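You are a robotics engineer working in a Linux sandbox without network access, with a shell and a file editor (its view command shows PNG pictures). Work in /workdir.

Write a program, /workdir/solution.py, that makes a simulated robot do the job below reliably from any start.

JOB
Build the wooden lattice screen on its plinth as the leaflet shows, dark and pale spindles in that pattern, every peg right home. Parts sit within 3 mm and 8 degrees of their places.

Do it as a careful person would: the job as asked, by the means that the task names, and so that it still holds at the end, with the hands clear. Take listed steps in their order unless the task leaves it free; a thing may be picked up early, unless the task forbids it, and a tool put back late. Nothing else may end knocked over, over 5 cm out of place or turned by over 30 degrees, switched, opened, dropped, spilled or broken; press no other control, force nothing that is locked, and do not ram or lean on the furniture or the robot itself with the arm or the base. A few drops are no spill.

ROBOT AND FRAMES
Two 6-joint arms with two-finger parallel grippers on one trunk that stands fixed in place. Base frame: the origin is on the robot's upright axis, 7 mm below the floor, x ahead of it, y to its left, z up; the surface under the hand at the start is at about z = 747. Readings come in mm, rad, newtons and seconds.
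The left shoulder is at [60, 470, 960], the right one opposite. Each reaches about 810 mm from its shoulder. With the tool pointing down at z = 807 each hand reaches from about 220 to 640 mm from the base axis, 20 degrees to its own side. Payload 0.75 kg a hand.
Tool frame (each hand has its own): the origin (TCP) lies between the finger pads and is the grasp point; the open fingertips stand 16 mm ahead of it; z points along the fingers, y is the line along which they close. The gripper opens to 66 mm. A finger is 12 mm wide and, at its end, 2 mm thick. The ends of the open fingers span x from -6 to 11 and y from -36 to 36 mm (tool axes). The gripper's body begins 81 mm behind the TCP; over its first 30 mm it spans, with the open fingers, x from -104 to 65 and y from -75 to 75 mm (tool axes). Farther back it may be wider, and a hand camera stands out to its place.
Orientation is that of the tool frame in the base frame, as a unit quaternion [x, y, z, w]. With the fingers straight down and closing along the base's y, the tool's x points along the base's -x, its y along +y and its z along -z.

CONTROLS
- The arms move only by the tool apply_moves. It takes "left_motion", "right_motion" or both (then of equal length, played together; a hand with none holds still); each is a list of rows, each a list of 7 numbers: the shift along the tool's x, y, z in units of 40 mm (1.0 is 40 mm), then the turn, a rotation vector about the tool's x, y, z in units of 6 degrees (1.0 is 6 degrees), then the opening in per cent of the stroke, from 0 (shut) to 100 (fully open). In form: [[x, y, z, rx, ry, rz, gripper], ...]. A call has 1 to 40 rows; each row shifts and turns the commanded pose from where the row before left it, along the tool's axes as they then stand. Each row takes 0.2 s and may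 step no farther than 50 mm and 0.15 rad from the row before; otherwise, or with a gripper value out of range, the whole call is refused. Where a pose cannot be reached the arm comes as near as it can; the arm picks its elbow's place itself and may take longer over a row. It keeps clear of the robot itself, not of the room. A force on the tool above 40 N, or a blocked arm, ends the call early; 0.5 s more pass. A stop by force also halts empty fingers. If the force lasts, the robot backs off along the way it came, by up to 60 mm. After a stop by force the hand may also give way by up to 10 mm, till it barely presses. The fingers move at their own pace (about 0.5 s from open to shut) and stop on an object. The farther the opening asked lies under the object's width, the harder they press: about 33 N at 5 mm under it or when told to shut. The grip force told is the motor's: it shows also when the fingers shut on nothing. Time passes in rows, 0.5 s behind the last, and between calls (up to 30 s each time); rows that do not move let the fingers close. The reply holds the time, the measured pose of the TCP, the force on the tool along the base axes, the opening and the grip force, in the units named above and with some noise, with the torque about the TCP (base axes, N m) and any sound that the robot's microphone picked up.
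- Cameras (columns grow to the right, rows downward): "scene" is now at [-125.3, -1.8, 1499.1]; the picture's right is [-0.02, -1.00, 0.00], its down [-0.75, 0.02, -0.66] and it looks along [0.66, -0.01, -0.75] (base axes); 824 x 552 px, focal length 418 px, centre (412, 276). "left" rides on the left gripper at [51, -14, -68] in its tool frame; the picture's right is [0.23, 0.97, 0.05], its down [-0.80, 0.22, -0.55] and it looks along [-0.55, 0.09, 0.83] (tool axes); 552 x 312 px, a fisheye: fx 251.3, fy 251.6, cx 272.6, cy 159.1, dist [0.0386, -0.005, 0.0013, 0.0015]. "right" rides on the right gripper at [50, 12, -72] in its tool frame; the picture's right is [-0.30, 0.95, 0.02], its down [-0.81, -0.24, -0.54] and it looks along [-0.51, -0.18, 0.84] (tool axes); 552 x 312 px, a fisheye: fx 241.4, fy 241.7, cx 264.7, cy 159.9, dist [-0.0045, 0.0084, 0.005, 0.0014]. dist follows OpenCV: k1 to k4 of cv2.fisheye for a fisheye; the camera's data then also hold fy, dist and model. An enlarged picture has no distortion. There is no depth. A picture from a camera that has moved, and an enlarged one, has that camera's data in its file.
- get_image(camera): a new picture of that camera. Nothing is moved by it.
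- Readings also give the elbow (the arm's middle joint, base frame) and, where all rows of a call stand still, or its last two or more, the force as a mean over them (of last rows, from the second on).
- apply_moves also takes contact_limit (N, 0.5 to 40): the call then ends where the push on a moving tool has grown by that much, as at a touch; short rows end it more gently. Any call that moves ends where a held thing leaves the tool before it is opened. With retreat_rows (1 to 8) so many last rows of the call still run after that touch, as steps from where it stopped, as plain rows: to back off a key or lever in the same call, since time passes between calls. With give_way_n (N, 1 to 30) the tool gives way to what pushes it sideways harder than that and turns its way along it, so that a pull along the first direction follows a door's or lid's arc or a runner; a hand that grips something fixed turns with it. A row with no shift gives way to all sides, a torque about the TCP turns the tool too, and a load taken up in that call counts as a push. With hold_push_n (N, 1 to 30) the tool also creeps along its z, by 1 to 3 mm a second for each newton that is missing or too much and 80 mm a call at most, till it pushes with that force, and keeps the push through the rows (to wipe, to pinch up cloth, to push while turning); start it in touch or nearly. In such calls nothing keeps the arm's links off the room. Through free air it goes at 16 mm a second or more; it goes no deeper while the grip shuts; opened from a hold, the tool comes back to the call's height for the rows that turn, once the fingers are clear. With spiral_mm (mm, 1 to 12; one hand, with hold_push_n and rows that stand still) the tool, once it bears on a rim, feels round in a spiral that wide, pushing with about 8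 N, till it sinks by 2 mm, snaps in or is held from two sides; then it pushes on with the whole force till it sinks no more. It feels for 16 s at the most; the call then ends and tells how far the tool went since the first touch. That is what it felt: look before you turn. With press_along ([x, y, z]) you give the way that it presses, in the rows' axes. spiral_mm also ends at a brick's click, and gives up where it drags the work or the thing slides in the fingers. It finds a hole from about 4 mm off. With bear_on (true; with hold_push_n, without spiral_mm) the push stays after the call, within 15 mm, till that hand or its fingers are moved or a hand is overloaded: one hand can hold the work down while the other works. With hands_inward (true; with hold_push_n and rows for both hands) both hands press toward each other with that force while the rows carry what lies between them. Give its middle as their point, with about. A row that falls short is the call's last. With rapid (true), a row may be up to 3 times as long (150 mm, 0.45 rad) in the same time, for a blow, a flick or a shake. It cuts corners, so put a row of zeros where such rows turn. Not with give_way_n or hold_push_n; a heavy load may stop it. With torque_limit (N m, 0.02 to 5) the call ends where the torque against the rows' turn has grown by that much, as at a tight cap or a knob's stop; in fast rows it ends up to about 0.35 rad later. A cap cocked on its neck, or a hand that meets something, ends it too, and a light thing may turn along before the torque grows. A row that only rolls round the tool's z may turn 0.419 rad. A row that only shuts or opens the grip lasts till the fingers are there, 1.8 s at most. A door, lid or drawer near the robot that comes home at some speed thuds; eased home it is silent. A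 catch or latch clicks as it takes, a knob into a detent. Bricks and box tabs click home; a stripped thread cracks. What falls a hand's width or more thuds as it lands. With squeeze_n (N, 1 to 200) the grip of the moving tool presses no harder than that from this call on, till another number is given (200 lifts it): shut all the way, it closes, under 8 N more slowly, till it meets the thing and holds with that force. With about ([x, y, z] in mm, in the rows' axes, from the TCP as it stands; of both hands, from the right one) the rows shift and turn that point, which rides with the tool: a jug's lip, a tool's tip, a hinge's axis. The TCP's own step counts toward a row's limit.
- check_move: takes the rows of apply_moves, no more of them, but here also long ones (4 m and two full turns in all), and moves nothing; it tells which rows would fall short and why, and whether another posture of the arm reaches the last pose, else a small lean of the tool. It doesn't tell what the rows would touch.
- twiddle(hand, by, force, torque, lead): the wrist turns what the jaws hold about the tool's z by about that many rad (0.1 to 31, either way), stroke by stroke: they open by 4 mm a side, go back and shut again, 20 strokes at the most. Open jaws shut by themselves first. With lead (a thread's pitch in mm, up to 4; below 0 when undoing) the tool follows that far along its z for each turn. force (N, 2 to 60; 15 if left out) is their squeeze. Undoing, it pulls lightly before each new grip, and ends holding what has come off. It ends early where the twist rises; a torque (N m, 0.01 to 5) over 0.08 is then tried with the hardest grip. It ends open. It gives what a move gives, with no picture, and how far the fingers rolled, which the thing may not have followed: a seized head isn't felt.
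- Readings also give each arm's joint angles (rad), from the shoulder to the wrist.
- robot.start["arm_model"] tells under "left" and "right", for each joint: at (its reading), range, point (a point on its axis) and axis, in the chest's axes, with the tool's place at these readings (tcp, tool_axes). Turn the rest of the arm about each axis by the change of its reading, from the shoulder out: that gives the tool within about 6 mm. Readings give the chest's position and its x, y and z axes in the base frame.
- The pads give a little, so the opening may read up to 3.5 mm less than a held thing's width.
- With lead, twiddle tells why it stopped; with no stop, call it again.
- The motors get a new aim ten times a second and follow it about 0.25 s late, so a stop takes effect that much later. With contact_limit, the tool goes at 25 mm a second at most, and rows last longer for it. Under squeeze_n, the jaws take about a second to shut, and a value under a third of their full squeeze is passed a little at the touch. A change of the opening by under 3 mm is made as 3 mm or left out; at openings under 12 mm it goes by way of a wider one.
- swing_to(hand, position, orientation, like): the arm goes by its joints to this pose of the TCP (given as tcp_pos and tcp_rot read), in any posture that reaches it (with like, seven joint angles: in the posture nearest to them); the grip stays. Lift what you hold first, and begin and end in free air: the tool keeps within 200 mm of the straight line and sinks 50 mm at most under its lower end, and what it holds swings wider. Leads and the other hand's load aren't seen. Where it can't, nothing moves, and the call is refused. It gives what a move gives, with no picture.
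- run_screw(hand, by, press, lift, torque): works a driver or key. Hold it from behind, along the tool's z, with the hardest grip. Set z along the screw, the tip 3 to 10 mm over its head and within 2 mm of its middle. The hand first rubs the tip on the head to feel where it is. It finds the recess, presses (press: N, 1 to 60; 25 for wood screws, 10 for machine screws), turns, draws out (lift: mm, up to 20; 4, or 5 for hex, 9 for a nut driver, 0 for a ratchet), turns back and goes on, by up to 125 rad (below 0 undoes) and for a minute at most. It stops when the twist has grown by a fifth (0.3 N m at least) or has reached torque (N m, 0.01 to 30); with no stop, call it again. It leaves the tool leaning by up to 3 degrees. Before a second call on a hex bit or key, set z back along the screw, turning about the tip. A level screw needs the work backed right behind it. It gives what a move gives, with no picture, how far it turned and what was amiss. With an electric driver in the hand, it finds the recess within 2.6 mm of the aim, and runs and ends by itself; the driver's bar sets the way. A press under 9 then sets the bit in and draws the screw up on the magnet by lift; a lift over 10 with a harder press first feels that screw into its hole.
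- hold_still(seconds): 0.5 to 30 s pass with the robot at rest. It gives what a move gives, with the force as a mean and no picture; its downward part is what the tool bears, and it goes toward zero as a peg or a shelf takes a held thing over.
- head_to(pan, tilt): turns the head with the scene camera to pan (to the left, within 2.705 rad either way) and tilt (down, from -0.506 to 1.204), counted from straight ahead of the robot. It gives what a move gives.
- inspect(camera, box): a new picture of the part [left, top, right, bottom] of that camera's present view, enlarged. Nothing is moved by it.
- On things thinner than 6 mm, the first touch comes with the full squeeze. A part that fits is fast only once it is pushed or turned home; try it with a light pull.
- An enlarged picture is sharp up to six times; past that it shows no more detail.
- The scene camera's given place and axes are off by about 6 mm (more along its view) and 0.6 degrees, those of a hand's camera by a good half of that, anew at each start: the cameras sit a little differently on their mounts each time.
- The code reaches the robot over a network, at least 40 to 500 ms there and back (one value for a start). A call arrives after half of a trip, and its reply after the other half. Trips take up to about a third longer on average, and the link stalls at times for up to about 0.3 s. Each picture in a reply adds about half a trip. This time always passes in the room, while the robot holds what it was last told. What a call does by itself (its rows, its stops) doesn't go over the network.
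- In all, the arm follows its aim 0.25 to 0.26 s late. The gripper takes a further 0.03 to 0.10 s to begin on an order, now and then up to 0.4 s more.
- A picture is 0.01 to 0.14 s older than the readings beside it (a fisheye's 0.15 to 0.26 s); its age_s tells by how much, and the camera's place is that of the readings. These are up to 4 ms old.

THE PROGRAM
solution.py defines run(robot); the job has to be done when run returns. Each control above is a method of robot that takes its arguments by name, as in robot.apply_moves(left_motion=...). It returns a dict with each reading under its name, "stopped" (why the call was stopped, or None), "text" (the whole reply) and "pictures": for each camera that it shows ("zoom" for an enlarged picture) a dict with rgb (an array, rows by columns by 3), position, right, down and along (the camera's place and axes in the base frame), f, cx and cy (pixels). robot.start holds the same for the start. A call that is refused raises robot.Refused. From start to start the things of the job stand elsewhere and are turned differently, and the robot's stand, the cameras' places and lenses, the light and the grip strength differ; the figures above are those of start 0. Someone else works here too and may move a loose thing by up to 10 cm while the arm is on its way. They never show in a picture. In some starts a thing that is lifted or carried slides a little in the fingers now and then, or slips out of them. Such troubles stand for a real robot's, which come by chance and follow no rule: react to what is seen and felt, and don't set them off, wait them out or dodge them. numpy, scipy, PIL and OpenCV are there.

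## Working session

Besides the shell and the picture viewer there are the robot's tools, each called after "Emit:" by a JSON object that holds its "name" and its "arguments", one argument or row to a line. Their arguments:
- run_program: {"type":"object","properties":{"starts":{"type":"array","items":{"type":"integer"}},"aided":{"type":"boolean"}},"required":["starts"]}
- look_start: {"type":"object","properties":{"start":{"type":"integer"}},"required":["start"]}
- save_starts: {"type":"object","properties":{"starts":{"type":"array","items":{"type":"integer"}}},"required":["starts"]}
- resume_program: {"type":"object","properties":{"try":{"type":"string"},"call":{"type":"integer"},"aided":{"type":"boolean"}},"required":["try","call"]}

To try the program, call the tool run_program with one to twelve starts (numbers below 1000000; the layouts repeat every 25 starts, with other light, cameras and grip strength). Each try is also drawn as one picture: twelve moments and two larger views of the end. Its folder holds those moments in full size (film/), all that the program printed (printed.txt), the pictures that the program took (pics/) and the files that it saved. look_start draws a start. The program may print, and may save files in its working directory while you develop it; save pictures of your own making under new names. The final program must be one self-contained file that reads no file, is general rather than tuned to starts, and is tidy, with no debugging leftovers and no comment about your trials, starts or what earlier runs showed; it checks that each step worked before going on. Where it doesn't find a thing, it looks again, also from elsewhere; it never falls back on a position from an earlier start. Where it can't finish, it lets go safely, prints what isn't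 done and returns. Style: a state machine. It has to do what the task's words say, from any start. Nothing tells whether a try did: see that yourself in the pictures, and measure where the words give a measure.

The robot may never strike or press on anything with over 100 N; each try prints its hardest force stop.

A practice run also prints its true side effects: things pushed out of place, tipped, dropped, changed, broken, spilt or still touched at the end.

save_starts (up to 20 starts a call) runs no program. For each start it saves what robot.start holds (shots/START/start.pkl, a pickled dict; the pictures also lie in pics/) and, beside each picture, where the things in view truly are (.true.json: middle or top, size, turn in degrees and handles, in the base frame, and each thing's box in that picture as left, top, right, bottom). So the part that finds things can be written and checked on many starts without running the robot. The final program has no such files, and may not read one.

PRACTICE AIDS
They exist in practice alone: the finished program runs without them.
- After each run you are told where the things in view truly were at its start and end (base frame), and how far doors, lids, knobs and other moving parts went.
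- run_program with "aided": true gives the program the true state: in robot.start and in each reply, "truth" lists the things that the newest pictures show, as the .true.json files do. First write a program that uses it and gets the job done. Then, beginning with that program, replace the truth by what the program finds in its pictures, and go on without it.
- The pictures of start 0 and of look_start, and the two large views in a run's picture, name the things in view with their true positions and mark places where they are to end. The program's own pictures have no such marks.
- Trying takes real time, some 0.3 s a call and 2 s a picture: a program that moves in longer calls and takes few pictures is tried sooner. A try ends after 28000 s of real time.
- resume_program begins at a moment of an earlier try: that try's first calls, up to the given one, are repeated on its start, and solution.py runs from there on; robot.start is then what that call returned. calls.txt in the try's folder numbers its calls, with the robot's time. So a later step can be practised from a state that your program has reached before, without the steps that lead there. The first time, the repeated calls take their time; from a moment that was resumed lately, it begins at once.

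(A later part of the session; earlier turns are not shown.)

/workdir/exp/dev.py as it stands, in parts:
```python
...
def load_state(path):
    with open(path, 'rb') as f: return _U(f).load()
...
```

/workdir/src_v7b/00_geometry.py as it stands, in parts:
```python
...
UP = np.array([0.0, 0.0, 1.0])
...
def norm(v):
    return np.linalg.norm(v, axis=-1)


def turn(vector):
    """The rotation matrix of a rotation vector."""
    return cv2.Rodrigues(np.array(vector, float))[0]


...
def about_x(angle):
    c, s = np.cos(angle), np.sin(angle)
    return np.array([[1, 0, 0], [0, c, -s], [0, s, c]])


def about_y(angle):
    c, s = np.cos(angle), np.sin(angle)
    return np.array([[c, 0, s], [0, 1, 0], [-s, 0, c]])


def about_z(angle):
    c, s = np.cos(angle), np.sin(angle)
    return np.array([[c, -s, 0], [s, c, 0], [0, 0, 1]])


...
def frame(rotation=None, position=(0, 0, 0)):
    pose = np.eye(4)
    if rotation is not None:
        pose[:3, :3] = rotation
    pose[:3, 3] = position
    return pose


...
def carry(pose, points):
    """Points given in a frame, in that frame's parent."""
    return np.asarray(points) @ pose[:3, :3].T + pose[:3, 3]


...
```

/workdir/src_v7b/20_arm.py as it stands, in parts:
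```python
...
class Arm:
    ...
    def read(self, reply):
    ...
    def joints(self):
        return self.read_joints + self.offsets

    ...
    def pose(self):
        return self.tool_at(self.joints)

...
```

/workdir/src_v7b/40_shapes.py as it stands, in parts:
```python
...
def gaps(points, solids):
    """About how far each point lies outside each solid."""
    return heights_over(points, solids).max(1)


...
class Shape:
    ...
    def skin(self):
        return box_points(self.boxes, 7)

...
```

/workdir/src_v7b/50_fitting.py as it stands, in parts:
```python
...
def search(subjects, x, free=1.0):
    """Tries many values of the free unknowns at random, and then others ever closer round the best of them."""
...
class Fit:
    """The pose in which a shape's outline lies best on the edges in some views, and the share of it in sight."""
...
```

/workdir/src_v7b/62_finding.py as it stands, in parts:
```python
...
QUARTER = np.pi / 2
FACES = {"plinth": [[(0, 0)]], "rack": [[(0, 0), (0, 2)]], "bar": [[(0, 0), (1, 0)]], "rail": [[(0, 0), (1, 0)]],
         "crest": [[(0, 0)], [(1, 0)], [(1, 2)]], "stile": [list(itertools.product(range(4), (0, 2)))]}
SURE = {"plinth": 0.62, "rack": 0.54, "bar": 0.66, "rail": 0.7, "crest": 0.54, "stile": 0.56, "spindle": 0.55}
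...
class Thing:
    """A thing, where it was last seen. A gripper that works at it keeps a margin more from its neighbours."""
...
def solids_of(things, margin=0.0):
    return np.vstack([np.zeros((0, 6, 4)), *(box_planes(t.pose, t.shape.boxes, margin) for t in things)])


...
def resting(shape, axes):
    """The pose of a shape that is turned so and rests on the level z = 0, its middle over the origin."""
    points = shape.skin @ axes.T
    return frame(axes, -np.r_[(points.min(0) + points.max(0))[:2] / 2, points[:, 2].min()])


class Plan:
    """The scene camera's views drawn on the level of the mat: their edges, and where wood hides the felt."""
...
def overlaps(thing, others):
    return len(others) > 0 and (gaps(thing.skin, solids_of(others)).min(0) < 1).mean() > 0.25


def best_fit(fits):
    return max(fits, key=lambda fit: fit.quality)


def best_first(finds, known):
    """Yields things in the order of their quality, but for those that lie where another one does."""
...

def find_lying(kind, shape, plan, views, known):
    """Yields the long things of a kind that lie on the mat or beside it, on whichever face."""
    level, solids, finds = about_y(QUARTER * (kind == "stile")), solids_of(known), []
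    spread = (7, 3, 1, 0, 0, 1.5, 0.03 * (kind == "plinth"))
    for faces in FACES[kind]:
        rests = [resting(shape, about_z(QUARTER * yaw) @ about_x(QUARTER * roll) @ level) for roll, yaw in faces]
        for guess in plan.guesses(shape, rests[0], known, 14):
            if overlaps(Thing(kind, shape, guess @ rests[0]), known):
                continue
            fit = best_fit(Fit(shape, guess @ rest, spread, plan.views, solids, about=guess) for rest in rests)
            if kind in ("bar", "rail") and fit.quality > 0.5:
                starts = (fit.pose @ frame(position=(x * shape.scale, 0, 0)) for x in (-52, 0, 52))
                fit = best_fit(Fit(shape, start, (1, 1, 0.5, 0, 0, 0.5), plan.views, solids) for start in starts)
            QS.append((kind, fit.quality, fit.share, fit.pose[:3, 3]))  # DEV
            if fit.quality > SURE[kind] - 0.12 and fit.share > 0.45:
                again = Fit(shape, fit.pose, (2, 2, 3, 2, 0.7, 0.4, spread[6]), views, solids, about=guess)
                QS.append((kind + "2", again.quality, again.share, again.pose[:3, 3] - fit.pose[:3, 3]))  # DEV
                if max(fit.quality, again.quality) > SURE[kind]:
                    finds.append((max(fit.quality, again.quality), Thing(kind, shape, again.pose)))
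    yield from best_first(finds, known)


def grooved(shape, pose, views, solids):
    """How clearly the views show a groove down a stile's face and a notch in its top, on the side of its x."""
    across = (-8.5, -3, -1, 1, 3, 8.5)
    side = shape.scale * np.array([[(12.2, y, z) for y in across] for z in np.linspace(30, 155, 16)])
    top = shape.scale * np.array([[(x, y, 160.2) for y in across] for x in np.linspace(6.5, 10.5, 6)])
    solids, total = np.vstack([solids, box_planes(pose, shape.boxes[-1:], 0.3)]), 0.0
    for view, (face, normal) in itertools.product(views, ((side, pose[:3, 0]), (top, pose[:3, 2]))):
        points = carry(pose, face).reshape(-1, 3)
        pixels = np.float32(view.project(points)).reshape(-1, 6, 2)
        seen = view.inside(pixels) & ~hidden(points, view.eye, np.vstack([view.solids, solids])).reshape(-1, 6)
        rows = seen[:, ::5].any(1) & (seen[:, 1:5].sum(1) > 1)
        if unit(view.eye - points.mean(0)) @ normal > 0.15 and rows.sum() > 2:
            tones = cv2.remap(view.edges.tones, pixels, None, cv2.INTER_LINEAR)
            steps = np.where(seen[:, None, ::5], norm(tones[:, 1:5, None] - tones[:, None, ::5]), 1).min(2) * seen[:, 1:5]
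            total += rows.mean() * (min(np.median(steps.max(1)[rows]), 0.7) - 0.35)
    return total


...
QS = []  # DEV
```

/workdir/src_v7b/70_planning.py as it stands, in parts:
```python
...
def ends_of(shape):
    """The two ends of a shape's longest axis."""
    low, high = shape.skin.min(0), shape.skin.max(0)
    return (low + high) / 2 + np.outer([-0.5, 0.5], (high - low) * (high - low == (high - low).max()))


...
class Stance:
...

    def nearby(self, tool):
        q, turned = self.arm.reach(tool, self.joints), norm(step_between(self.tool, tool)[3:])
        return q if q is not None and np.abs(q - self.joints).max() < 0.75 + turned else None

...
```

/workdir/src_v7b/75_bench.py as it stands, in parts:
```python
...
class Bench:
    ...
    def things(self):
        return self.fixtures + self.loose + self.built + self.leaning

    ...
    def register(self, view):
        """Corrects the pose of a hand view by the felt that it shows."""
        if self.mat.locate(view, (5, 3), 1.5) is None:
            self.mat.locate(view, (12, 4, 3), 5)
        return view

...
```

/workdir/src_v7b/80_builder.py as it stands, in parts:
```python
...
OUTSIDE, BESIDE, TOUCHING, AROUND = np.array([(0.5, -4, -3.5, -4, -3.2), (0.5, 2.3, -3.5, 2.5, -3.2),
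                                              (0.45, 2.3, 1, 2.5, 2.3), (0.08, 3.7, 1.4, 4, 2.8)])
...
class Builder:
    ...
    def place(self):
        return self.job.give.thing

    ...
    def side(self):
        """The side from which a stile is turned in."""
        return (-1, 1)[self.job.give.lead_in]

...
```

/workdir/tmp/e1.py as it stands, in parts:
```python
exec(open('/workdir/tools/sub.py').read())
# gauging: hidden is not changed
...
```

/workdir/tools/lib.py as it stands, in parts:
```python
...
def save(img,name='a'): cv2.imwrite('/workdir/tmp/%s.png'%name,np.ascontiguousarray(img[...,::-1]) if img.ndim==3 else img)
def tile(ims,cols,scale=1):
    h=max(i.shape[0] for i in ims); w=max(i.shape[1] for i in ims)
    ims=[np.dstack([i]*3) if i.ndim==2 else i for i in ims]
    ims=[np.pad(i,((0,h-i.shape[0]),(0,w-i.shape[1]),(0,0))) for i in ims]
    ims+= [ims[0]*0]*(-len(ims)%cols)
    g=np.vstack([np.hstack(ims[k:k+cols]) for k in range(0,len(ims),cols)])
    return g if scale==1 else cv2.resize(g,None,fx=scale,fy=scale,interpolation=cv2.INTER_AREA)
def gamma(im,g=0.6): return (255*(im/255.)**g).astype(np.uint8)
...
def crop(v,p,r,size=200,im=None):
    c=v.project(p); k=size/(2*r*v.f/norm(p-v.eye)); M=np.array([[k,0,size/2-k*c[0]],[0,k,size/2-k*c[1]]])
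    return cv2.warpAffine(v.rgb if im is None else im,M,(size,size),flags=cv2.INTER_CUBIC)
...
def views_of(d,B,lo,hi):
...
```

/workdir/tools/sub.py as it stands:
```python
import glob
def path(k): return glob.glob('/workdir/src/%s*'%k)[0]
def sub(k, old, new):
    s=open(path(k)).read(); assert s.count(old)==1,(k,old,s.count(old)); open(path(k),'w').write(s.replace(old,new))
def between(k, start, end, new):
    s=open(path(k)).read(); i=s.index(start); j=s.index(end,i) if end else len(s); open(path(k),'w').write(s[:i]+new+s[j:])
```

```bash
cd /workdir && cat > tmp/e.py <<'E'
exec(open('/workdir/tools/sub.py').read())
between('62','def find_lying','def grooved','''def propped(thing, solids):
    """The move that raises the ends of a long thing from the mat till it rests on some solids."""
    ends, lifts, shares = carry(thing.pose, ends_of(thing.shape)), np.arange(0, 64, 2.0), np.linspace(0, 1, 30)
    keel = np.linspace(*ends, 30) * [1, 1, 0] + thing.skin[:, 2].min() * UP
    inside = gaps((keel[:, None] + lifts[:, None] * UP).reshape(-1, 3), solids).min(0, initial=1) < 0
    needed = (inside.reshape(30, -1) * lifts).max(1)
    first, last = min((pair for pair in itertools.product(lifts, repeat=2)
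                       if (pair[0] + (pair[1] - pair[0]) * shares >= needed).all()), key=sum)
    tilt = np.cross(ends[1] - ends[0], UP) * (last - first) / norm(ends[1] - ends[0]) ** 2
    return frame(turn(tilt), thing.middle + (first + last) / 2 * UP) @ frame(position=-thing.middle)


def fit_lying(kind, shape, about, rests, spread, plan, views, solids):
    """Fits a long thing, resting in one of some ways in a frame, first to the plan's views and then to all.

    Returns a list that holds its quality and the thing, if it is there.
    """
    fit = best_fit(Fit(shape, about @ rest, spread, plan.views, solids, about) for rest in rests)
    if kind in ("bar", "rail") and fit.quality > 0.45:
        starts = (fit.pose @ frame(position=(x * shape.scale, 0, 0)) for x in (-52, 0, 52))
        fit = best_fit(Fit(shape, start, np.minimum(spread, 1), plan.views, solids, about) for start in starts)
    QS.append((kind, fit.quality, fit.share, fit.pose[:3, 3]))  # DEV
    if fit.quality < SURE[kind] - 0.12 or fit.share < 0.45:
        return []
    again = Fit(shape, fit.pose, np.r_[2, 2, np.maximum(spread[2:5], (3, 2, 0.7)), 0.4, spread[6:]], views, solids, about)
    QS.append((kind + "2", again.quality, again.share, again.pose[:3, 3] - fit.pose[:3, 3]))  # DEV
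    quality = max(fit.quality * (spread[3] == 0), again.quality)
    return [(quality, Thing(kind, shape, again.pose))] if quality > SURE[kind] else []


def find_lying(kind, shape, plan, views, known):
    """Yields the long things of a kind that lie on whichever face: first those on the level, then those on other things."""
    level, solids, guesses = about_y(QUARTER * (kind == "stile")), solids_of(known), []
    for faces in FACES[kind]:
        rests = [resting(shape, about_z(QUARTER * yaw) @ about_x(QUARTER * roll) @ level) for roll, yaw in faces]
        guesses += [(guess, rests) for guess in plan.guesses(shape, rests[0], known, 14)]
    known = list(known)
    for spread in ((7, 3, 1, 0, 0, 1.5, 0.03 * (kind == "plinth")), (7, 4, 3, 6, 1.5, 1.5)):
        finds = []
        for about, rests in guesses:
            if spread[3]:
                about = propped(Thing(kind, shape, about @ rests[0]), solids) @ about
            if not overlaps(Thing(kind, shape, about @ rests[0]), known):
                finds += fit_lying(kind, shape, about, rests, spread, plan, views, solids)
        for thing in best_first(finds, known):
            known.append(thing)
            yield thing


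''')
sub('70','''        return q if q is not None and np.abs(q - self.joints).max() < 0.75 + turned else None''',
'''        same_bend = q is not None and q[4] * np.sign(self.joints[4]) > 0.15
        return q if same_bend and np.abs(q - self.joints).max() < 0.75 + turned else None''')
sub('70','''    def nearby(self, tool):
''','''    def nearby(self, tool):
        """The posture at a tool pose close by, or None if the wrist would have to flip or straighten on the way."""
''')
E
python3 tmp/e.py; cat > tools/i3.py <<'E'
exec(open('/workdir/tools/lib.py').read())
import sys
run,st,lo,hi,kind=sys.argv[1],sys.argv[2],int(sys.argv[3]),int(sys.argv[4]),sys.argv[5]
b,n=load_state('/workdir/runs/%s/st/%s.pkl'%(run,st)); B=b.bench
vs=views_of(run,B,lo,hi); heads=[v for v in vs if v.owner is B.head]; hands=[B.register(v) for v in vs if v.owner is not B.head]
k=[i for i in range(len(heads)-7) if heads[i+7].n-heads[i].n==7][0]; mosaic=heads[k:k+8]; print([v.n for v in mosaic],[v.n for v in hands])
plan=Plan(B.mat,mosaic); QS.clear(); t=time.time()
for th in find_lying(kind,B.shapes[kind],plan,mosaic+hands,B.loose+B.built): print(th.quality,th.middle,th.pose[:3,:3].T.ravel())
print(time.time()-t)
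for q in QS:
    if q[1]>0.45: print(q)
E
python3 tools/i3.py 034_start44 238 238 267 bar; python3 tools/i3.py 034_start44 490 490 528 bar; python3 tools/i3.py 034_start44 529 529 567 bar
```

```text
[240, 241, 242, 243, 244, 245, 246, 247] [253, 256, 260, 264]
0.7351264496284413 [ 337.33 -104.21  766.88] [-0.15  0.99 -0.07 -0.95 -0.16 -0.26 -0.27  0.03  0.96]
3.7312428951263428
('bar', np.float64(0.45391541365024857), np.float64(1.0), array([ 561.31, -194.37,  759.01]))
('bar', np.float64(0.47923603543795223), np.float64(0.8405172413793104), array([ 338.97, -103.98,  750.75]))
('bar', np.float64(0.6292047299490782), np.float64(0.9914163090128756), array([333.22, -54.25, 752.14]))
('bar2', np.float64(0.5857850248418558), np.float64(1.0), array([-0.83, -0.13,  1.81]))
('bar', np.float64(0.7806858247959177), np.float64(0.8565217391304348), array([ 339.2 , -104.2 ,  758.59]))
('bar2', np.float64(0.7351264496284413), np.float64(1.0), array([ 0.74, -0.28, -1.12]))
[521, 522, 523, 524, 525, 526, 527, 528] [494, 497, 500, 504, 509, 512, 516, 519]
3.5907232761383057
('bar', np.float64(0.49883738924489496), np.float64(0.8461538461538461), array([ 338.71, -105.34,  750.62]))
('bar', np.float64(0.5024334208117864), np.float64(0.8461538461538461), array([ 338.56, -105.33,  750.9 ]))
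('bar', np.float64(0.5724915099747903), np.float64(1.0), array([336.84, -55.03, 751.82]))
('bar2', np.float64(0.5084040064297778), np.float64(1.0), array([1.21, 0.08, 2.09]))
('bar', np.float64(0.7418125207939582), np.float64(0.8649789029535865), array([ 341.46, -105.69,  756.33]))
('bar2', np.float64(0.6542897877023857), np.float64(1.0), array([-0.26, -0.03,  0.36]))
('bar', np.float64(0.746499374221644), np.float64(0.8686440677966102), array([ 341.12, -105.7 ,  756.95]))
('bar2', np.float64(0.6535946183230579), np.float64(1.0), array([ 0.06, -0.02, -0.26]))
[560, 561, 562, 563, 564, 565, 566, 567] [532, 535, 539, 542, 548, 551, 554, 558]
0.7171513590548175 [ 337.94 -105.48  766.14] [-0.06  1.   -0.06 -0.94 -0.07 -0.33 -0.33  0.03  0.94]
3.517326593399048
('bar', np.float64(0.46199410566605265), np.float64(1.0), array([ 561.29, -194.25,  759.06]))
('bar', np.float64(0.4970307211538748), np.float64(0.8461538461538461), array([ 338.79, -105.35,  750.53]))
('bar', np.float64(0.4999207800389297), np.float64(0.8461538461538461), array([ 338.61, -105.33,  750.83]))
('bar', np.float64(0.454659640768164), np.float64(1.0), array([ 560.81, -194.81,  759.54]))
('bar', np.float64(0.5680756329978558), np.float64(1.0), array([336.82, -55.21, 751.27]))
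('bar2', np.float64(0.5783094710756035), np.float64(1.0), array([1.42, 0.05, 2.75]))
('bar', np.float64(0.7439423902741189), np.float64(0.8686440677966102), array([ 341.49, -105.71,  756.27]))
('bar2', np.float64(0.716900613729754), np.float64(1.0), array([-0.28, -0.09,  0.67]))
('bar', np.float64(0.7387905598485225), np.float64(0.8649789029535865), array([ 340.55, -105.56,  757.32]))
('bar2', np.float64(0.7171513590548175), np.float64(1.0), array([ 0.62, -0.24, -0.39]))
```

```bash
cd /workdir && python3 - <<'E'
exec(open('/workdir/tools/sub.py').read())
sub('62','max(fit.quality * (spread[3] == 0), again.quality)','max(fit.quality - 0.01 * spread[3], again.quality)')
E
f() { awk -F'[][ ]' -v a=$2 -v b=$3 '$2>=a && $2<=b' runs/$1/out.txt | grep -v "trim \|  review \|route\| again " | cut -c1-${4:-200}; }; f 034_start41 250 380 | head -70
```

```text
[253 407s]   check [(156, 0.7), (133, 0.63)] [-0.4  -0.39  0.93 -0.69 -0.47  0.93]
[256 410s] JOB 5 bar left cost 3.2 ((np.float64(-26.0), 0, 11), 36, 0, 0.0, 0) from [358.23  55.64 765.56] to [535.43  20.96 828.75]  [ 0.73  0.59  1.89  1.17  0.49 -1.85] [ 0.6   0.84  1.12  0.61  0.
[263 424s]   refit [(151, 0.8), (203, 0.8)] [-0.6  -0.    0.8   0.03 -0.17 -0.08] err [-0.96 -2.08  1.26]
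[265 428s]   at part [ 0.11 -0.23  0.16 -0.02 -0.05  0.01]
[266 429s]   shut 6.7 19.67657840355413
[266 429s] SETBACK grasp the bar does not sit in the fingers
[282 442s]   askew bar 0.45 1.0 [ 10.48   1.69   6.13  -1.87   0.27 -12.91]
[282 442s] missing {'bar': 1}
[285 450s]   held [np.float64(0.39), np.float64(0.22), np.float64(0.33), np.float64(0.23), np.float64(0.34), np.float64(0.25), np.float64(0.34)] [-2.46  0.35  1.33  0.91  1.17  1.12]
[285 450s] REDIRECT [392.15 -40.71 766.07] 1.5523472303349806
[291 464s]   held [np.float64(0.54), np.float64(0.31), np.float64(0.52), np.float64(0.32), np.float64(0.29), np.float64(0.3), np.float64(0.3)] [-0.74  1.3   0.77  0.93 -0.66 -2.2 ]
[293 467s]   trimmed [ 0.61 -0.54  0.28 -0.39  0.32  0.12]
[293 467s]   brought [0. 0. 5.] now [-0.84  0.62  3.7  -0.38  0.46  5.72] out [ 0.55 -0.84]
[294 469s]   brought [-0. -0. -1.] now [ 1.59 -1.79 -0.7   0.54 -1.43 -1.06] out [ 0.55 -0.84]
[299 473s]   check [(148, 0.47), (208, 0.44)] [ 1.08 -1.1   2.57  0.95 -1.08 -0.81]
[299 473s] JOB 5 bar left cost 2.9 ((np.float64(-26.0), 0, 11), 36, 0, 0.0, 0) from [393.17 -41.8  766.95] to [535.05  20.92 828.75]  [ 0.77  0.92  1.19  0.78  0.88 -1.6 ] [ 0.6   0.84  1.12  0.61  0.
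[304 478s]   refit [(152, 0.49), (220, 0.51)] [-0.24 -0.5  -0.12 -1.27  0.22 -0.2 ] err [-1.6  -0.01  0.53]
[306 482s]   at part [-0.13 -0.97 -0.65 -0.13  0.13 -0.17]
[307 483s]   shut 6.7 19.67657840355413
[307 483s] SETBACK grasp the bar does not sit in the fingers
[323 497s]   askew bar 0.43 1.0 [  9.27   0.83   6.22  -0.32  -0.13 -13.23]
[323 497s] missing {'bar': 1}
[326 510s]   held [np.float64(0.28), np.float64(0.21), np.float64(0.29), np.float64(0.24), np.float64(0.42), np.float64(0.26), np.float64(0.34)] [-10.94   0.51  -1.44   0.85  32.17  -0.05]
[363 571s]   askew bar 0.52 1.0 [ 11.97   1.69   5.7   -2.66  -0.07 -13.23]
[363 571s] missing {}
[363 571s] JOB 5 bar left cost 4.9 ((np.float64(-78.0), 0, 11), 22, 0, 0.0, 0) from [294.71   2.15 765.69] to [535.05  20.93 828.75]  [ 1.03  0.48  2.    0.32  0.31 -0.57] [ 0.59  0.79  1.14  0.33  0.
[369 593s]   refit [(206, 0.79), (188, 0.82)] [-0.54 -0.02  0.66 -0.16  0.07 -0.04] err [-0.35 -1.26  0.8 ]
[371 597s]   at part [-0.92 -1.33 -0.05 -0.07  0.21 -0.17]
[372 598s]   shut 19.1 19.67657840355413
[379 609s]   gauge [(868, 0.66), (39, 0.72), (174, 0.78), (177, 0.66)] shift [ 0.24 -0.02 -0.04] err [-1.17  1.03 -0.13  0.01 -0.08  0.05] part [-1.23  0.27  0.34 -0.02  0.29  0.57]
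[380 611s]   brought [ 0.    0.   15.85] now [-1.22 -0.07 15.97 -0.59  0.05 15.37] out [ 0.73 -0.69]
```

```bash
cd /workdir && cat tools/fits.py; python3 tools/fits.py 034_start41 263 285 304 369
```

```text
import sys,cv2,numpy as np
d=sys.argv[1]; ims=[cv2.imread('/workdir/runs/%s/fits/%04d.jpg'%(d,int(n))) for n in sys.argv[2:]]
w=max(i.shape[1] for i in ims); ims=[np.pad(i,((0,0),(0,w-i.shape[1]),(0,0))) for i in ims]
if len(ims)>2:
    ims+=[ims[0]*0]*(len(ims)%2); g=np.vstack([np.hstack(ims[k:k+2]) for k in range(0,len(ims),2)]); g=cv2.resize(g,None,fx=.65,fy=.65,interpolation=cv2.INTER_AREA)
else: g=np.vstack(ims)
cv2.imwrite('/workdir/tmp/a.png',g)
```

View /workdir/tmp/a.png

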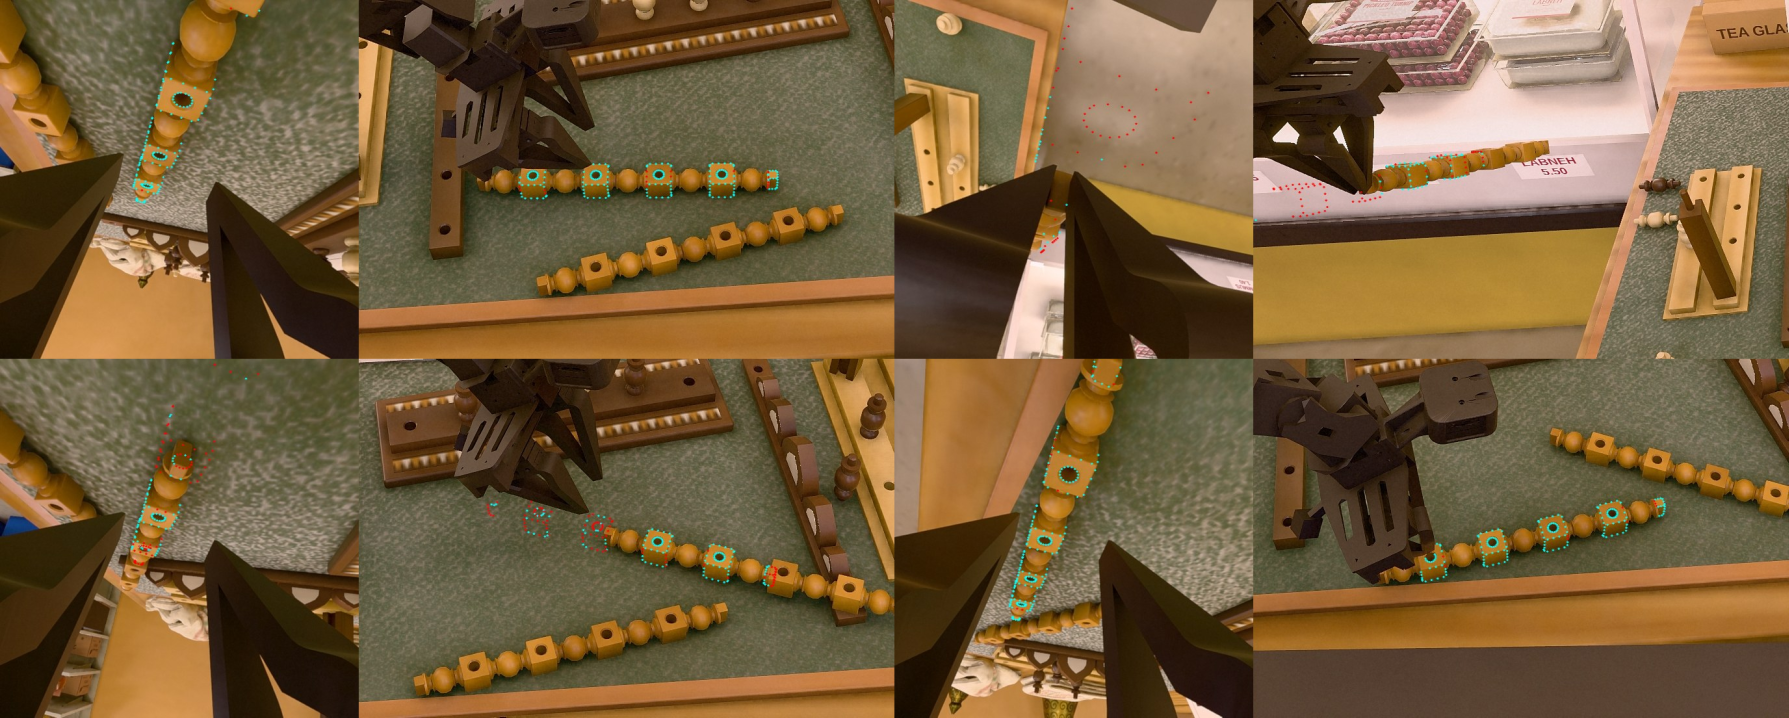

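```bash
cd /workdir; cat > tools/q1.py <<'E'
import re,glob,numpy as np,collections,sys
D=collections.defaultdict(list)
for f in sorted(sum((glob.glob('/workdir/runs/%s_*/out.txt'%r) for r in sys.argv[1:]),[])):
    kind=None
    for l in open(f):
        m=re.search(r'JOB \d+ (?:dark |pale )?(\w+)',l)
        if m: kind=m[1]
        m=re.search(r'\[(\d+) .*(refit|check) (\[.*?\])',l)
        if m:
            s=eval(m[3]); q=sum(a*b for a,b in s)/(1+sum(a for a,b in s)); D[m[2],kind].append((round(q,2),f[14:-8].replace('_start','/')+':'+m[1]))
for k,v in sorted(D.items()):
    v.sort(); print(k,len(v),'med',v[len(v)//2][0],' '.join('%.2f(%s)'%x for x in v[:9] if x[0]<0.66))
E
python3 tools/q1.py 025 030 033 034
```

```text
('check', 'bar') 51 med 0.76 0.45(034/41:299)
('check', 'crest') 25 med 0.72 0.65(025/47:759)
('check', 'rail') 28 med 0.81 
('check', 'spindle') 360 med 0.71 0.23(025/28:631) 0.25(030/53:635) 0.26(034/35:685) 0.34(030/25:655) 0.39(025/45:606) 0.59(030/32:352) 0.60(025/43:121) 0.60(030/58:940) 0.60(033/26:160)
('check', 'stile') 52 med 0.75 0.57(030/37:686) 0.60(033/57:786) 0.61(030/32:771) 0.62(033/26:677) 0.64(025/45:792) 0.65(030/37:731)
('refit', 'bar') 57 med 0.79 0.30(034/36:288) 0.33(025/47:400) 0.50(034/41:304) 0.62(025/45:222)
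('refit', 'crest') 26 med 0.7 0.29(025/28:942) 0.59(033/26:825) 0.61(034/39:1173) 0.63(025/38:983) 0.65(025/47:727) 0.65(030/58:1011) 0.65(033/50:800) 0.65(034/34:907)
('refit', 'rail') 31 med 0.81 0.32(034/40:688)
('refit', 'spindle') 374 med 0.72 0.27(030/53:665) 0.31(034/39:621) 0.34(033/57:1000) 0.35(033/50:378) 0.37(034/36:673) 0.38(030/25:788) 0.39(034/41:613) 0.44(030/25:986) 0.45(030/25:920)
('refit', 'stile') 56 med 0.8 0.23(030/58:669) 0.46(034/35:919)
```

```bash
cd /workdir && cat > tools/f.sh <<'E'
awk -F'[][ ]' -v a=$2 -v b=$3 '$2>=a && $2<=b' /workdir/runs/$1/out.txt | grep -v "trim \|  review \|route\| again \|\] stile 0\|STOPPED" | sed 's/np.float64//g; s/  */ /g' | cut -c1-${4:-190}
E
sh tools/f.sh 034_start39 752 860 170 | grep -v "stage\|settled\|brought"
```

```text
[754 973s] gauge [(91, 0.62), (52, 0.79), (129, 0.7), (83, 0.77)] shift [ 0.09 0.19 -0.05] err [ 0.32 0.06 0.24 -0.3 -0.09 0.04] part [ 0.43 -0.18 0.63 0.19 0.1 0.06]
[755 973s] sway 0.53 [ 0.93 0.04 -0.65 0.2 0.08 -1.55]
[756 973s] tongues [5.48 0.24 5.49 0.32] reviewed [5.44 0.55 5.42 0.73]
[760 980s] gauge [(82, 0.6), (58, 0.81), (94, 0.78), (82, 0.76)] shift [ 0.05 -0.06 -0.06] err [ 0.66 -0.47 -0.3 -0.24 -0.11 0.01] part [-0.03 -0.01 0.08 -0.09 0.04 0.32]
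[761 980s] tongues [5.46 0.07 5.45 0.36] reviewed [5.44 0.55 5.42 0.73]
[768 989s] tongues [6.28 4.13 9.05 7.93] reviewed [5.44 0.55 5.42 0.73]
[768 989s] turned: depths [ 2.4 -0.12] pushed [0.81 3.6 ]
[769 993s] TEXT heard: thud
[769 993s] AGAIN 1
[772 994s] gauge [(84, 0.62), (58, 0.81), (93, 0.79), (83, 0.76)] shift [ 0.27 -0.03 -0.02] err [ 1.09 -0.6 -0.2 -0.27 -0.09 0.01] part [-0.13 -0.34 -0.48 -0.25 0.15 0.32
[776 1000s] gauge [(91, 0.64), (57, 0.82), (129, 0.72), (82, 0.8)] shift [-0.2 0.03 0.09] err [ 0.58 -0.24 0.05 -0.26 -0.09 0.02] part [ 0.43 -0.16 0.14 0.17 -0.15 -0.04]
[777 1000s] sway 0.59 [ 0.6 -0.27 0.17 0.71 -0.28 -0.5 ]
[778 1000s] tongues [5.85 1.1 5.81 1.42] reviewed [5.44 0.55 5.42 0.73]
[782 1006s] gauge [(86, 0.63), (57, 0.81), (93, 0.79), (81, 0.74)] shift [ 0.05 -0.07 -0.05] err [ 0.98 -0.46 -0.23 -0.23 -0.08 -0.01] part [-0.44 -0.23 -0.12 0.02 -0.12 
[783 1006s] tongues [5.78 1.06 5.74 1.31] reviewed [5.44 0.55 5.42 0.73]
[793 1018s] tongues [ 6.49 4.39 9.71 10.09] reviewed [5.44 0.55 5.42 0.73]
[793 1018s] turned: depths [3.47 0.18] pushed [0.72 3.97]
[794 1022s] AGAIN 2
[797 1023s] gauge [(86, 0.63), (60, 0.79), (95, 0.79), (73, 0.74)] shift [ 0.06 -0.08 -0. ] err [ 0.76 -0.89 -0.2 -0.19 -0.06 -0.01] part [-0.33 0.22 -0.69 -0.07 -0.04 0.
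[801 1029s] gauge [(92, 0.64), (58, 0.81), (129, 0.72), (80, 0.78)] shift [-0.15 0.07 0.04] err [ 0.51 -0.3 -0.35 -0.28 -0.06 0.05] part [ 0.51 0.28 -0.3 0.17 -0.12 0.02]
[802 1029s] sway 0.59 [ 0.69 -1.03 0.28 0.53 -1.02 -0.54]
[803 1029s] tongues [6.1 1.39 6.52 1.52] reviewed [5.44 0.55 5.42 0.73]
[807 1035s] gauge [(85, 0.63), (56, 0.8), (94, 0.78), (80, 0.75)] shift [ 0.18 -0.02 -0.04] err [ 0.87 -0.57 -0.32 -0.24 -0.07 0.01] part [-0.76 -0.24 0.14 -0.07 0.01 -0.
[808 1035s] tongues [6.07 1.26 6.54 1.34] reviewed [5.44 0.55 5.42 0.73]
[815 1044s] tongues [ 6.84 5.82 9.16 -5.48] reviewed [5.44 0.55 5.42 0.73]
[815 1044s] turned: depths [1.56 0.11] pushed [0.76 2.62]
[816 1048s] AGAIN 3
[819 1050s] gauge [(86, 0.62), (58, 0.8), (95, 0.79), (67, 0.77)] shift [-0.12 -0.04 -0.01] err [ 0.66 -0.79 -0.54 -0.25 -0.07 0.02] part [ 0.18 0.48 -0.85 -0.25 0.14 0.4
[823 1055s] gauge [(91, 0.66), (53, 0.81), (128, 0.7), (68, 0.81)] shift [0.16 0.07 0.07] err [ 0.62 -0.35 -0.26 -0.29 -0.04 0.06] part [ 0.22 0.12 0.03 0.1 0.12 -0.13]
[824 1055s] sway 0.58 [ 0.27 -1.15 0.26 0.31 -1.15 -0.55]
[825 1055s] tongues [6.18 1.2 6.72 1.13] reviewed [5.44 0.55 5.42 0.73]
[829 1062s] gauge [(85, 0.62), (56, 0.81), (93, 0.79), (68, 0.73)] shift [-0.07 -0.14 -0.07] err [ 0.87 -0.83 -0.04 -0.11 -0.03 -0.01] part [-0.82 0.33 -0.42 -0.17 0.2 0.
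[830 1062s] tongues [6.04 1.27 6.55 1.19] reviewed [5.44 0.55 5.42 0.73]
[841 1074s] tongues [6.02 1.47 6.5 2.7 ] reviewed [5.44 0.55 5.42 0.73]
[841 1074s] turned: depths [3.14 3.72] pushed [-0.02 -0.05]
[844 1075s] gauge [(88, 0.63), (74, 0.76), (121, 0.74), (81, 0.78)] shift [-0.04 0.01 -0.01] err [ 0.76 -0.94 -0.13 -0.16 -0.02 -0. ] part [-0.93 0.12 -0.96 0.05 -0.08 -0
[845 1078s] trimmed [ 0.05 0.11 0.07 -0.12 -0.01 0.08]
[847 1081s] pressed [-0.71 0.47 4.63 0.05 -0.1 4.63]
[851 1083s] gauge [(82, 0.62), (65, 0.79), (111, 0.7), (69, 0.78)] shift [0.36 0.1 0.01] err [ 0.71 -0.44 -0.34 -0.34 -0.06 0.04] part [-0.07 -0.37 -0.02 0.19 -0.13 -0.05
[851 1083s] inserted [-0.1 -0.56 0.09 0.45 0.26 0.09]
[856 1088s] check [(98, 0.77), (119, 0.7)] [-0.1 -0.4 -0.09 -0.14 -0.22 -0.09]
[859 1090s] sway 0.56 [-0.72 -0.99 0.5 0.42 -1.04 -0.6 ]
[859 1090s] SETBACK review parts have left their places
```

```bash
cd /workdir && sh tools/f.sh 034_start39 735 842 150 | grep "JOB\|stage\|settled\|turned"; python3 - <<'E'
exec(open('/workdir/tools/lib.py').read())
run='034_start39'
import os
st=max(int(f[:-4]) for f in os.listdir('runs/%s/st'%run) if int(f[:-4])<760)
b,n=load_state('/workdir/runs/%s/st/%d.pkl'%(run,st)); B=b.bench; print(b.side)
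vs={v.n:v for v in views_of(run,B,750,845)}
p=carry(b.place.pose,[25,0,90])
ims=[gamma(crop(vs[k],p,70,450),.7) for k in (761,768,793,841)]+[gamma(cv2.resize(vs[k].rgb,(450,450)),.6) for k in (760,782,829,844)]
save(tile(ims,4))
E
```

```text
[735 952s] JOB 15 stile left cost 1.3 ((0, 0, 142), -50, 180, 0.0, 0) from [448.12 263.3 853.69] to [507.51 94.66 859.69] [0.24 0.12 2.25 1.5 0.53 1.1
[762 982s] stage 0.5 lip miss [-1.61 -1.24 -1.42 -1.21]
[763 982s] settled [-0.24 -0.23 0.4 0.3 0.03 -0.49]
[764 984s] stage 0.45 lip miss [ 1.69 -0.42 1.67 -0.47]
[766 986s] settled [ 0.37 -0.05 -1.39 -0.42 -0.1 -0.02]
[767 989s] stage 0.08 lip miss [0.2 1.78 0.16 1.33]
[768 989s] turned: depths [ 2.4 -0.12] pushed [0.81 3.6 ]
[769 993s] stage 0.5 lip miss [0.28 0.25 0.5 0.19]
[784 1008s] stage 0.5 lip miss [-1.69 0.23 -1.6 0.24]
[785 1009s] settled [-0.66 0.19 -0.86 0.25 0.14 -0.03]
[786 1011s] stage 0.45 lip miss [-0.13 -1.33 -0.1 -1.38]
[791 1015s] settled [ 0.01 -0.54 -0.69 -0.23 -0.19 -0.27]
[792 1018s] stage 0.08 lip miss [1.2 1.35 0.87 1.02]
[793 1018s] turned: depths [3.47 0.18] pushed [0.72 3.97]
[794 1022s] stage 0.5 lip miss [2.5 1.91 2.18 1.7 ]
[809 1038s] stage 0.5 lip miss [-1.94 -0.75 -1.84 -0.57]
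[811 1039s] settled [-0.31 0.02 -0.31 0.37 0.02 -0.03]
[812 1041s] stage 0.45 lip miss [ 0.43 -1.23 0.56 -1.42]
[813 1042s] settled [-0.8 0.02 -0.01 -0.06 0.16 -0.31]
[814 1044s] stage 0.08 lip miss [-0.68 1.4 -0.57 1.33]
[815 1044s] turned: depths [1.56 0.11] pushed [0.76 2.62]
[816 1048s] stage 0.5 lip miss [-0.17 0.59 0. 0.45]
[831 1064s] stage 0.5 lip miss [-1.72 -0.8 -1.74 -0.67]
[836 1068s] settled [-1.22 0.23 -1.6 0.46 0.38 0.11]
[837 1070s] stage 0.45 lip miss [-0.1 -2.47 0.23 -2.25]
[839 1071s] settled [ 0.36 0.7 0.52 0.19 -0.3 -0.39]
[840 1074s] stage 0.08 lip miss [ 0.14 -1.85 0.4 -1.67]
[841 1074s] turned: depths [3.14 3.72] pushed [-0.02 -0.05]
1
```

View /workdir/tmp/a.png

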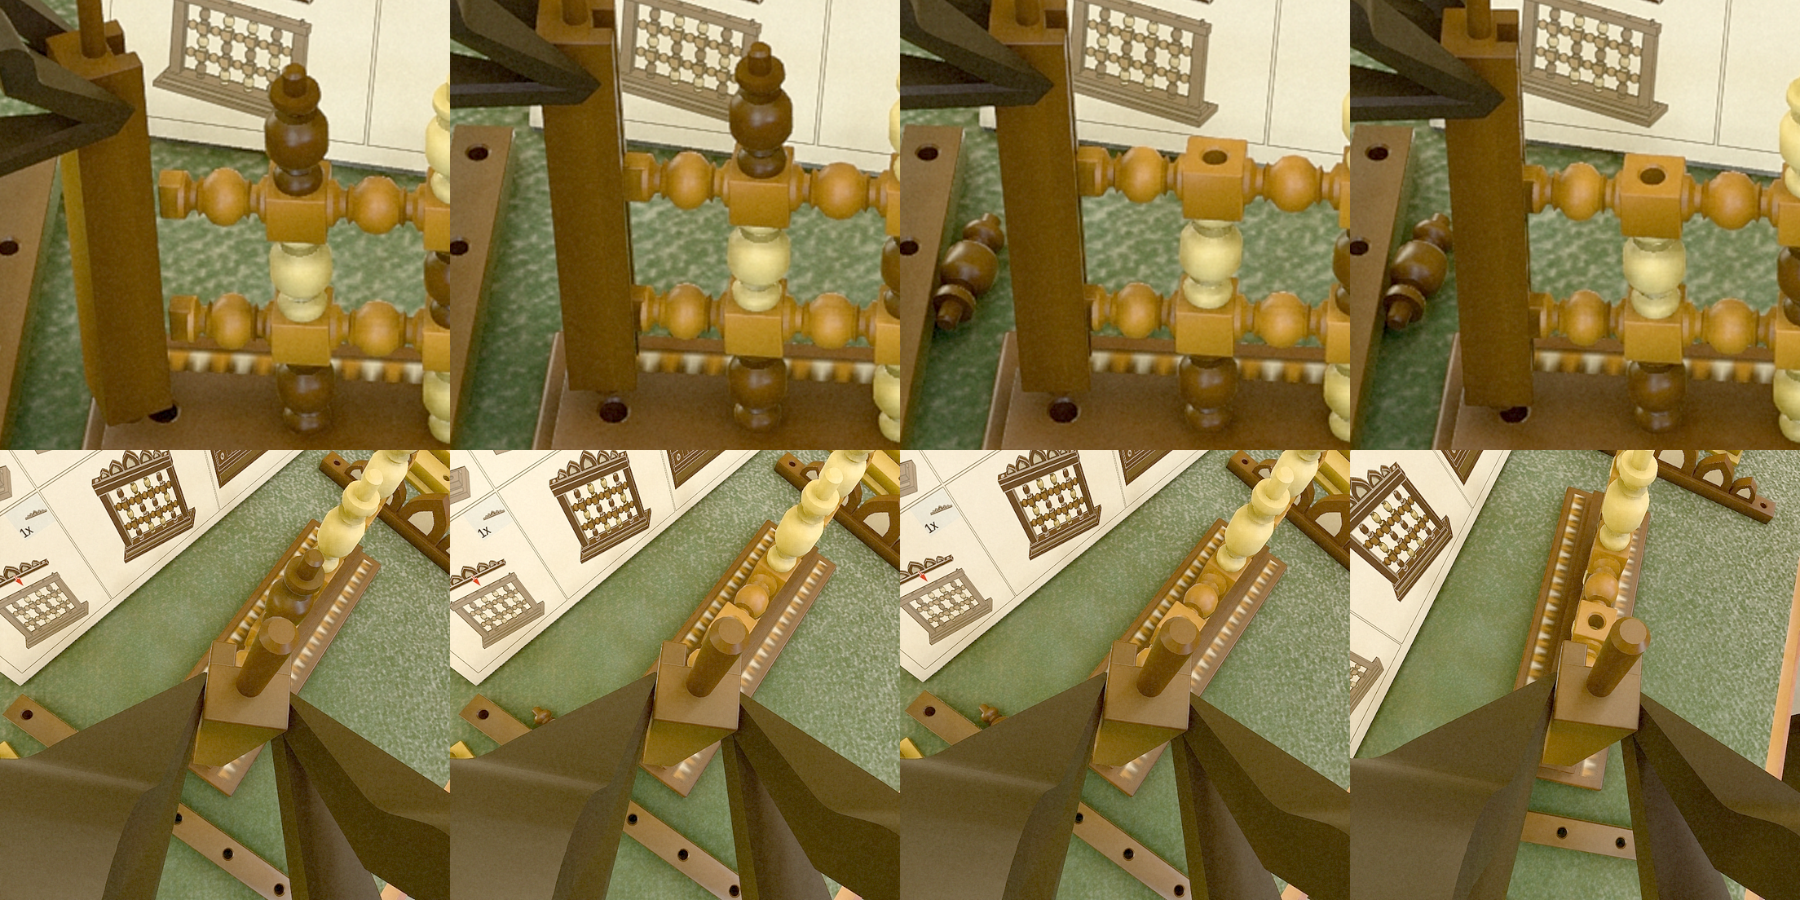

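```bash
cd /workdir; cat > tools/q2.py <<'E'
exec(open('/workdir/tools/lib.py').read())
import re
num=lambda s:np.array(list(map(float,s.split())))
for d in sorted(sum((glob.glob('/workdir/runs/%s_*'%r) for r in sys.argv[1:]),[])):
    if not os.path.exists(d+'/st'): continue
    sts=sorted(int(f[:-4]) for f in os.listdir(d+'/st')); T=[];miss=None;first=False
    for l in open(d+'/out.txt'):
        m=re.search(r'tongues \[(.*?)\] reviewed \[(.*?)\]',l)
        if m: T.append((num(m[1]),num(m[2])))
        if 'stage 0.45' in l: pre=T[-1]; first=True
        m=re.search(r'stage 0.08 lip miss \[(.*?)\]',l)
        if m: miss=num(m[1])
        m=re.search(r'\[(\d+) .*turned: depths \[(.*?)\] pushed \[(.*?)\]',l)
        if m and first:
            first=False; n=int(m[1]); b,_=load_state(d+'/st/%d.pkl'%max(s for s in sts if s<n)); s=b.side
            push=AROUND[[2,4]]+1.1*b.tries%2.5+miss[[1,3]]
            print(d[-11:-8],d[-2:],n,b.arm.side[0],'st',int(b.place.seat[0,3]>0),'side',s,'try',b.tries,'push',push,'vs now',push-s*(pre[0]-pre[1])[[1,3]],'abs',push+s*pre[1][[1,3]],'after',s*T[-1][0][[1,3]],'x',num(m[3]),'OK' if num(m[2]).min()>1.6 else 'FAIL')
E
python3 tools/q2.py 033 034
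```

```text
033 26 660 l st 0 side 1 try 0 push [0.87 2.34] vs now [-0.19  1.75] abs [0.22 1.87] after [-0.    1.25] x [ 0.02 -0.12] OK
033 26 714 r st 1 side 1 try 0 push [-0.08  1.44] vs now [-0.36  1.08] abs [0.6  2.49] after [0.28 1.64] x [3.76 3.52] FAIL
033 26 735 r st 1 side 1 try 1 push [2.56 3.79] vs now [1.73 2.4 ] abs [3.24 4.84] after [2.63 4.62] x [0.27 0.26] OK
033 27 825 l st 0 side 1 try 0 push [0.65 2.28] vs now [-0.31  1.98] abs [0.08 2.56] after [1.74 3.31] x [-0.07  0.04] OK
033 27 874 r st 1 side 1 try 0 push [2.08 3.29] vs now [1.48 3.08] abs [1.79 3.83] after [2.13 3.79] x [ 0.03 -0.2 ] OK
033 29 672 l st 0 side 1 try 0 push [1.24 2.55] vs now [2.5  4.12] abs [2.47 3.55] after [1.34 2.4 ] x [-0.01  0.02] OK
033 50 666 l st 0 side -1 try 0 push [1.07 2.33] vs now [0.91 1.6 ] abs [0.75 1.85] after [1.08 2.23] x [0.  0.1] OK
033 50 721 r st 1 side -1 try 0 push [0.67 2.16] vs now [0.84 2.37] abs [0.39 1.39] after [0.87 1.82] x [-0.05 -0.  ] OK
033 57 642 l st 0 side 1 try 0 push [2.9  4.13] vs now [2.97 4.64] abs [3.13 3.65] after [4.33 6.86] x [1.64 1.65] FAIL
033 57 662 l st 0 side 1 try 1 push [2.68 4.07] vs now [1.92 3.33] abs [2.91 3.59] after [ 7.4  11.79] x [1.2  1.31] FAIL
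033 57 683 l st 0 side 1 try 2 push [2.46 4.26] vs now [2.98 1.31] abs [2.69 3.78] after [0.36 1.38] x [0.49 0.08] FAIL
033 57 709 l st 0 side 1 try 3 push [3.11 4.75] vs now [1.61 8.61] abs [3.34 4.27] after [2.79 6.98] x [0.4  6.24] FAIL
033 57 729 l st 0 side 1 try 4 push [5.95 7.08] vs now [ 3.47 10.82] abs [6.18 6.6 ] after [-2.34  0.38] x [-0.3 -0.2] FAIL
033 57 755 l st 0 side 1 try 5 push [4.42 5.64] vs now [6.46 4.76] abs [4.65 5.16] after [1.19 0.71] x [3.18 7.35] FAIL
034 34 749 l st 0 side -1 try 0 push [2.02 3.58] vs now [2.32 3.81] abs [1.34 3.09] after [1.07 3.13] x [-0.05 -0.04] OK
034 34 808 r st 1 side 1 try 0 push [1.97 3.24] vs now [1.68 2.79] abs [0.8  1.96] after [0.69 2.13] x [-0.04  0.  ] OK
034 35 790 l st 0 side 1 try 0 push [1.58 2.85] vs now [1.45 2.71] abs [2.24 2.96] after [2.8  6.07] x [0.56 3.71] FAIL
034 35 813 l st 0 side 1 try 1 push [3.32 4.55] vs now [2.81 4.08] abs [3.98 4.66] after [ 5.81 10.85] x [1.31 3.83] FAIL
034 35 840 l st 0 side 1 try 2 push [2.17 3.79] vs now [1.74 2.74] abs [2.83 3.9 ] after [3.81 8.74] x [0.71 2.98] FAIL
034 35 861 l st 0 side 1 try 3 push [5.26 6.24] vs now [4.84 5.17] abs [5.92 6.35] after [8.33 3.91] x [4.19 4.1 ] FAIL
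034 35 1068 l st 0 side 1 try 0 push [-0.16  1.23] vs now [1.48 2.76] abs [0.57 0.93] after [0.94 1.74] x [0.09 0.36] OK
034 35 1119 r st 1 side -1 try 0 push [0.78 2.39] vs now [1.04 3.05] abs [0.78 3.54] after [1.93 4.24] x [0.05 0.2 ] OK
034 36 927 l st 0 side 1 try 0 push [1.25 2.8 ] vs now [2.11 3.69] abs [1.76 3.19] after [2.18 3.16] x [-0.11  0.03] OK
034 36 987 r st 1 side -1 try 0 push [1.7  3.06] vs now [1.83 3.62] abs [2.06 2.86] after [0.86 1.67] x [0.35 0.46] OK
034 39 768 l st 0 side 1 try 0 push [3.18 4.13] vs now [3.66 4.5 ] abs [3.73 4.86] after [4.13 7.93] x [0.81 3.6 ] FAIL
034 39 793 l st 0 side 1 try 1 push [3.85 4.92] vs now [3.34 4.34] abs [4.4  5.65] after [ 4.39 10.09] x [0.72 3.97] FAIL
034 39 815 l st 0 side 1 try 2 push [5.   6.33] vs now [4.29 5.72] abs [5.55 7.06] after [ 5.82 -5.48] x [0.76 2.62] FAIL
034 39 841 l st 0 side 1 try 3 push [0.35 1.93] vs now [-0.37  1.47] abs [0.9  2.66] after [1.47 2.7 ] x [-0.02 -0.05] OK
034 39 1022 r st 1 side -1 try 0 push [1.28 2.75] vs now [-0.69  1.5 ] abs [-1.14  1.79] after [0.88 2.85] x [1.22 1.26] FAIL
034 39 1046 r st 1 side -1 try 1 push [3.06 4.28] vs now [0.73 2.26] abs [0.64 3.32] after [2.05 4.27] x [ 0. -0.] OK
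034 40 612 l st 0 side 1 try 0 push [1.86 3.2 ] vs now [1.56 2.9 ] abs [1.27 2.94] after [1.27 2.58] x [0.02 0.02] OK
034 40 663 r st 1 side 1 try 0 push [0.39 2.02] vs now [0.29 1.95] abs [1.18 2.92] after [1.02 2.51] x [0.15 0.23] OK
034 41 938 l st 0 side 1 try 0 push [1.22 2.48] vs now [0.57 2.74] abs [1.32 2.66] after [2.93 4.94] x [-0.04  0.19] OK
034 41 994 r st 1 side -1 try 0 push [1.17 2.36] vs now [0.18 1.87] abs [-0.65  1.15] after [-0.57  0.86] x [0.49 0.5 ] OK
034 42 727 l st 0 side -1 try 0 push [1.76 3.31] vs now [2.05 3.83] abs [1.66 3.18] after [1.98 3.91] x [-0.07  0.  ] OK
```

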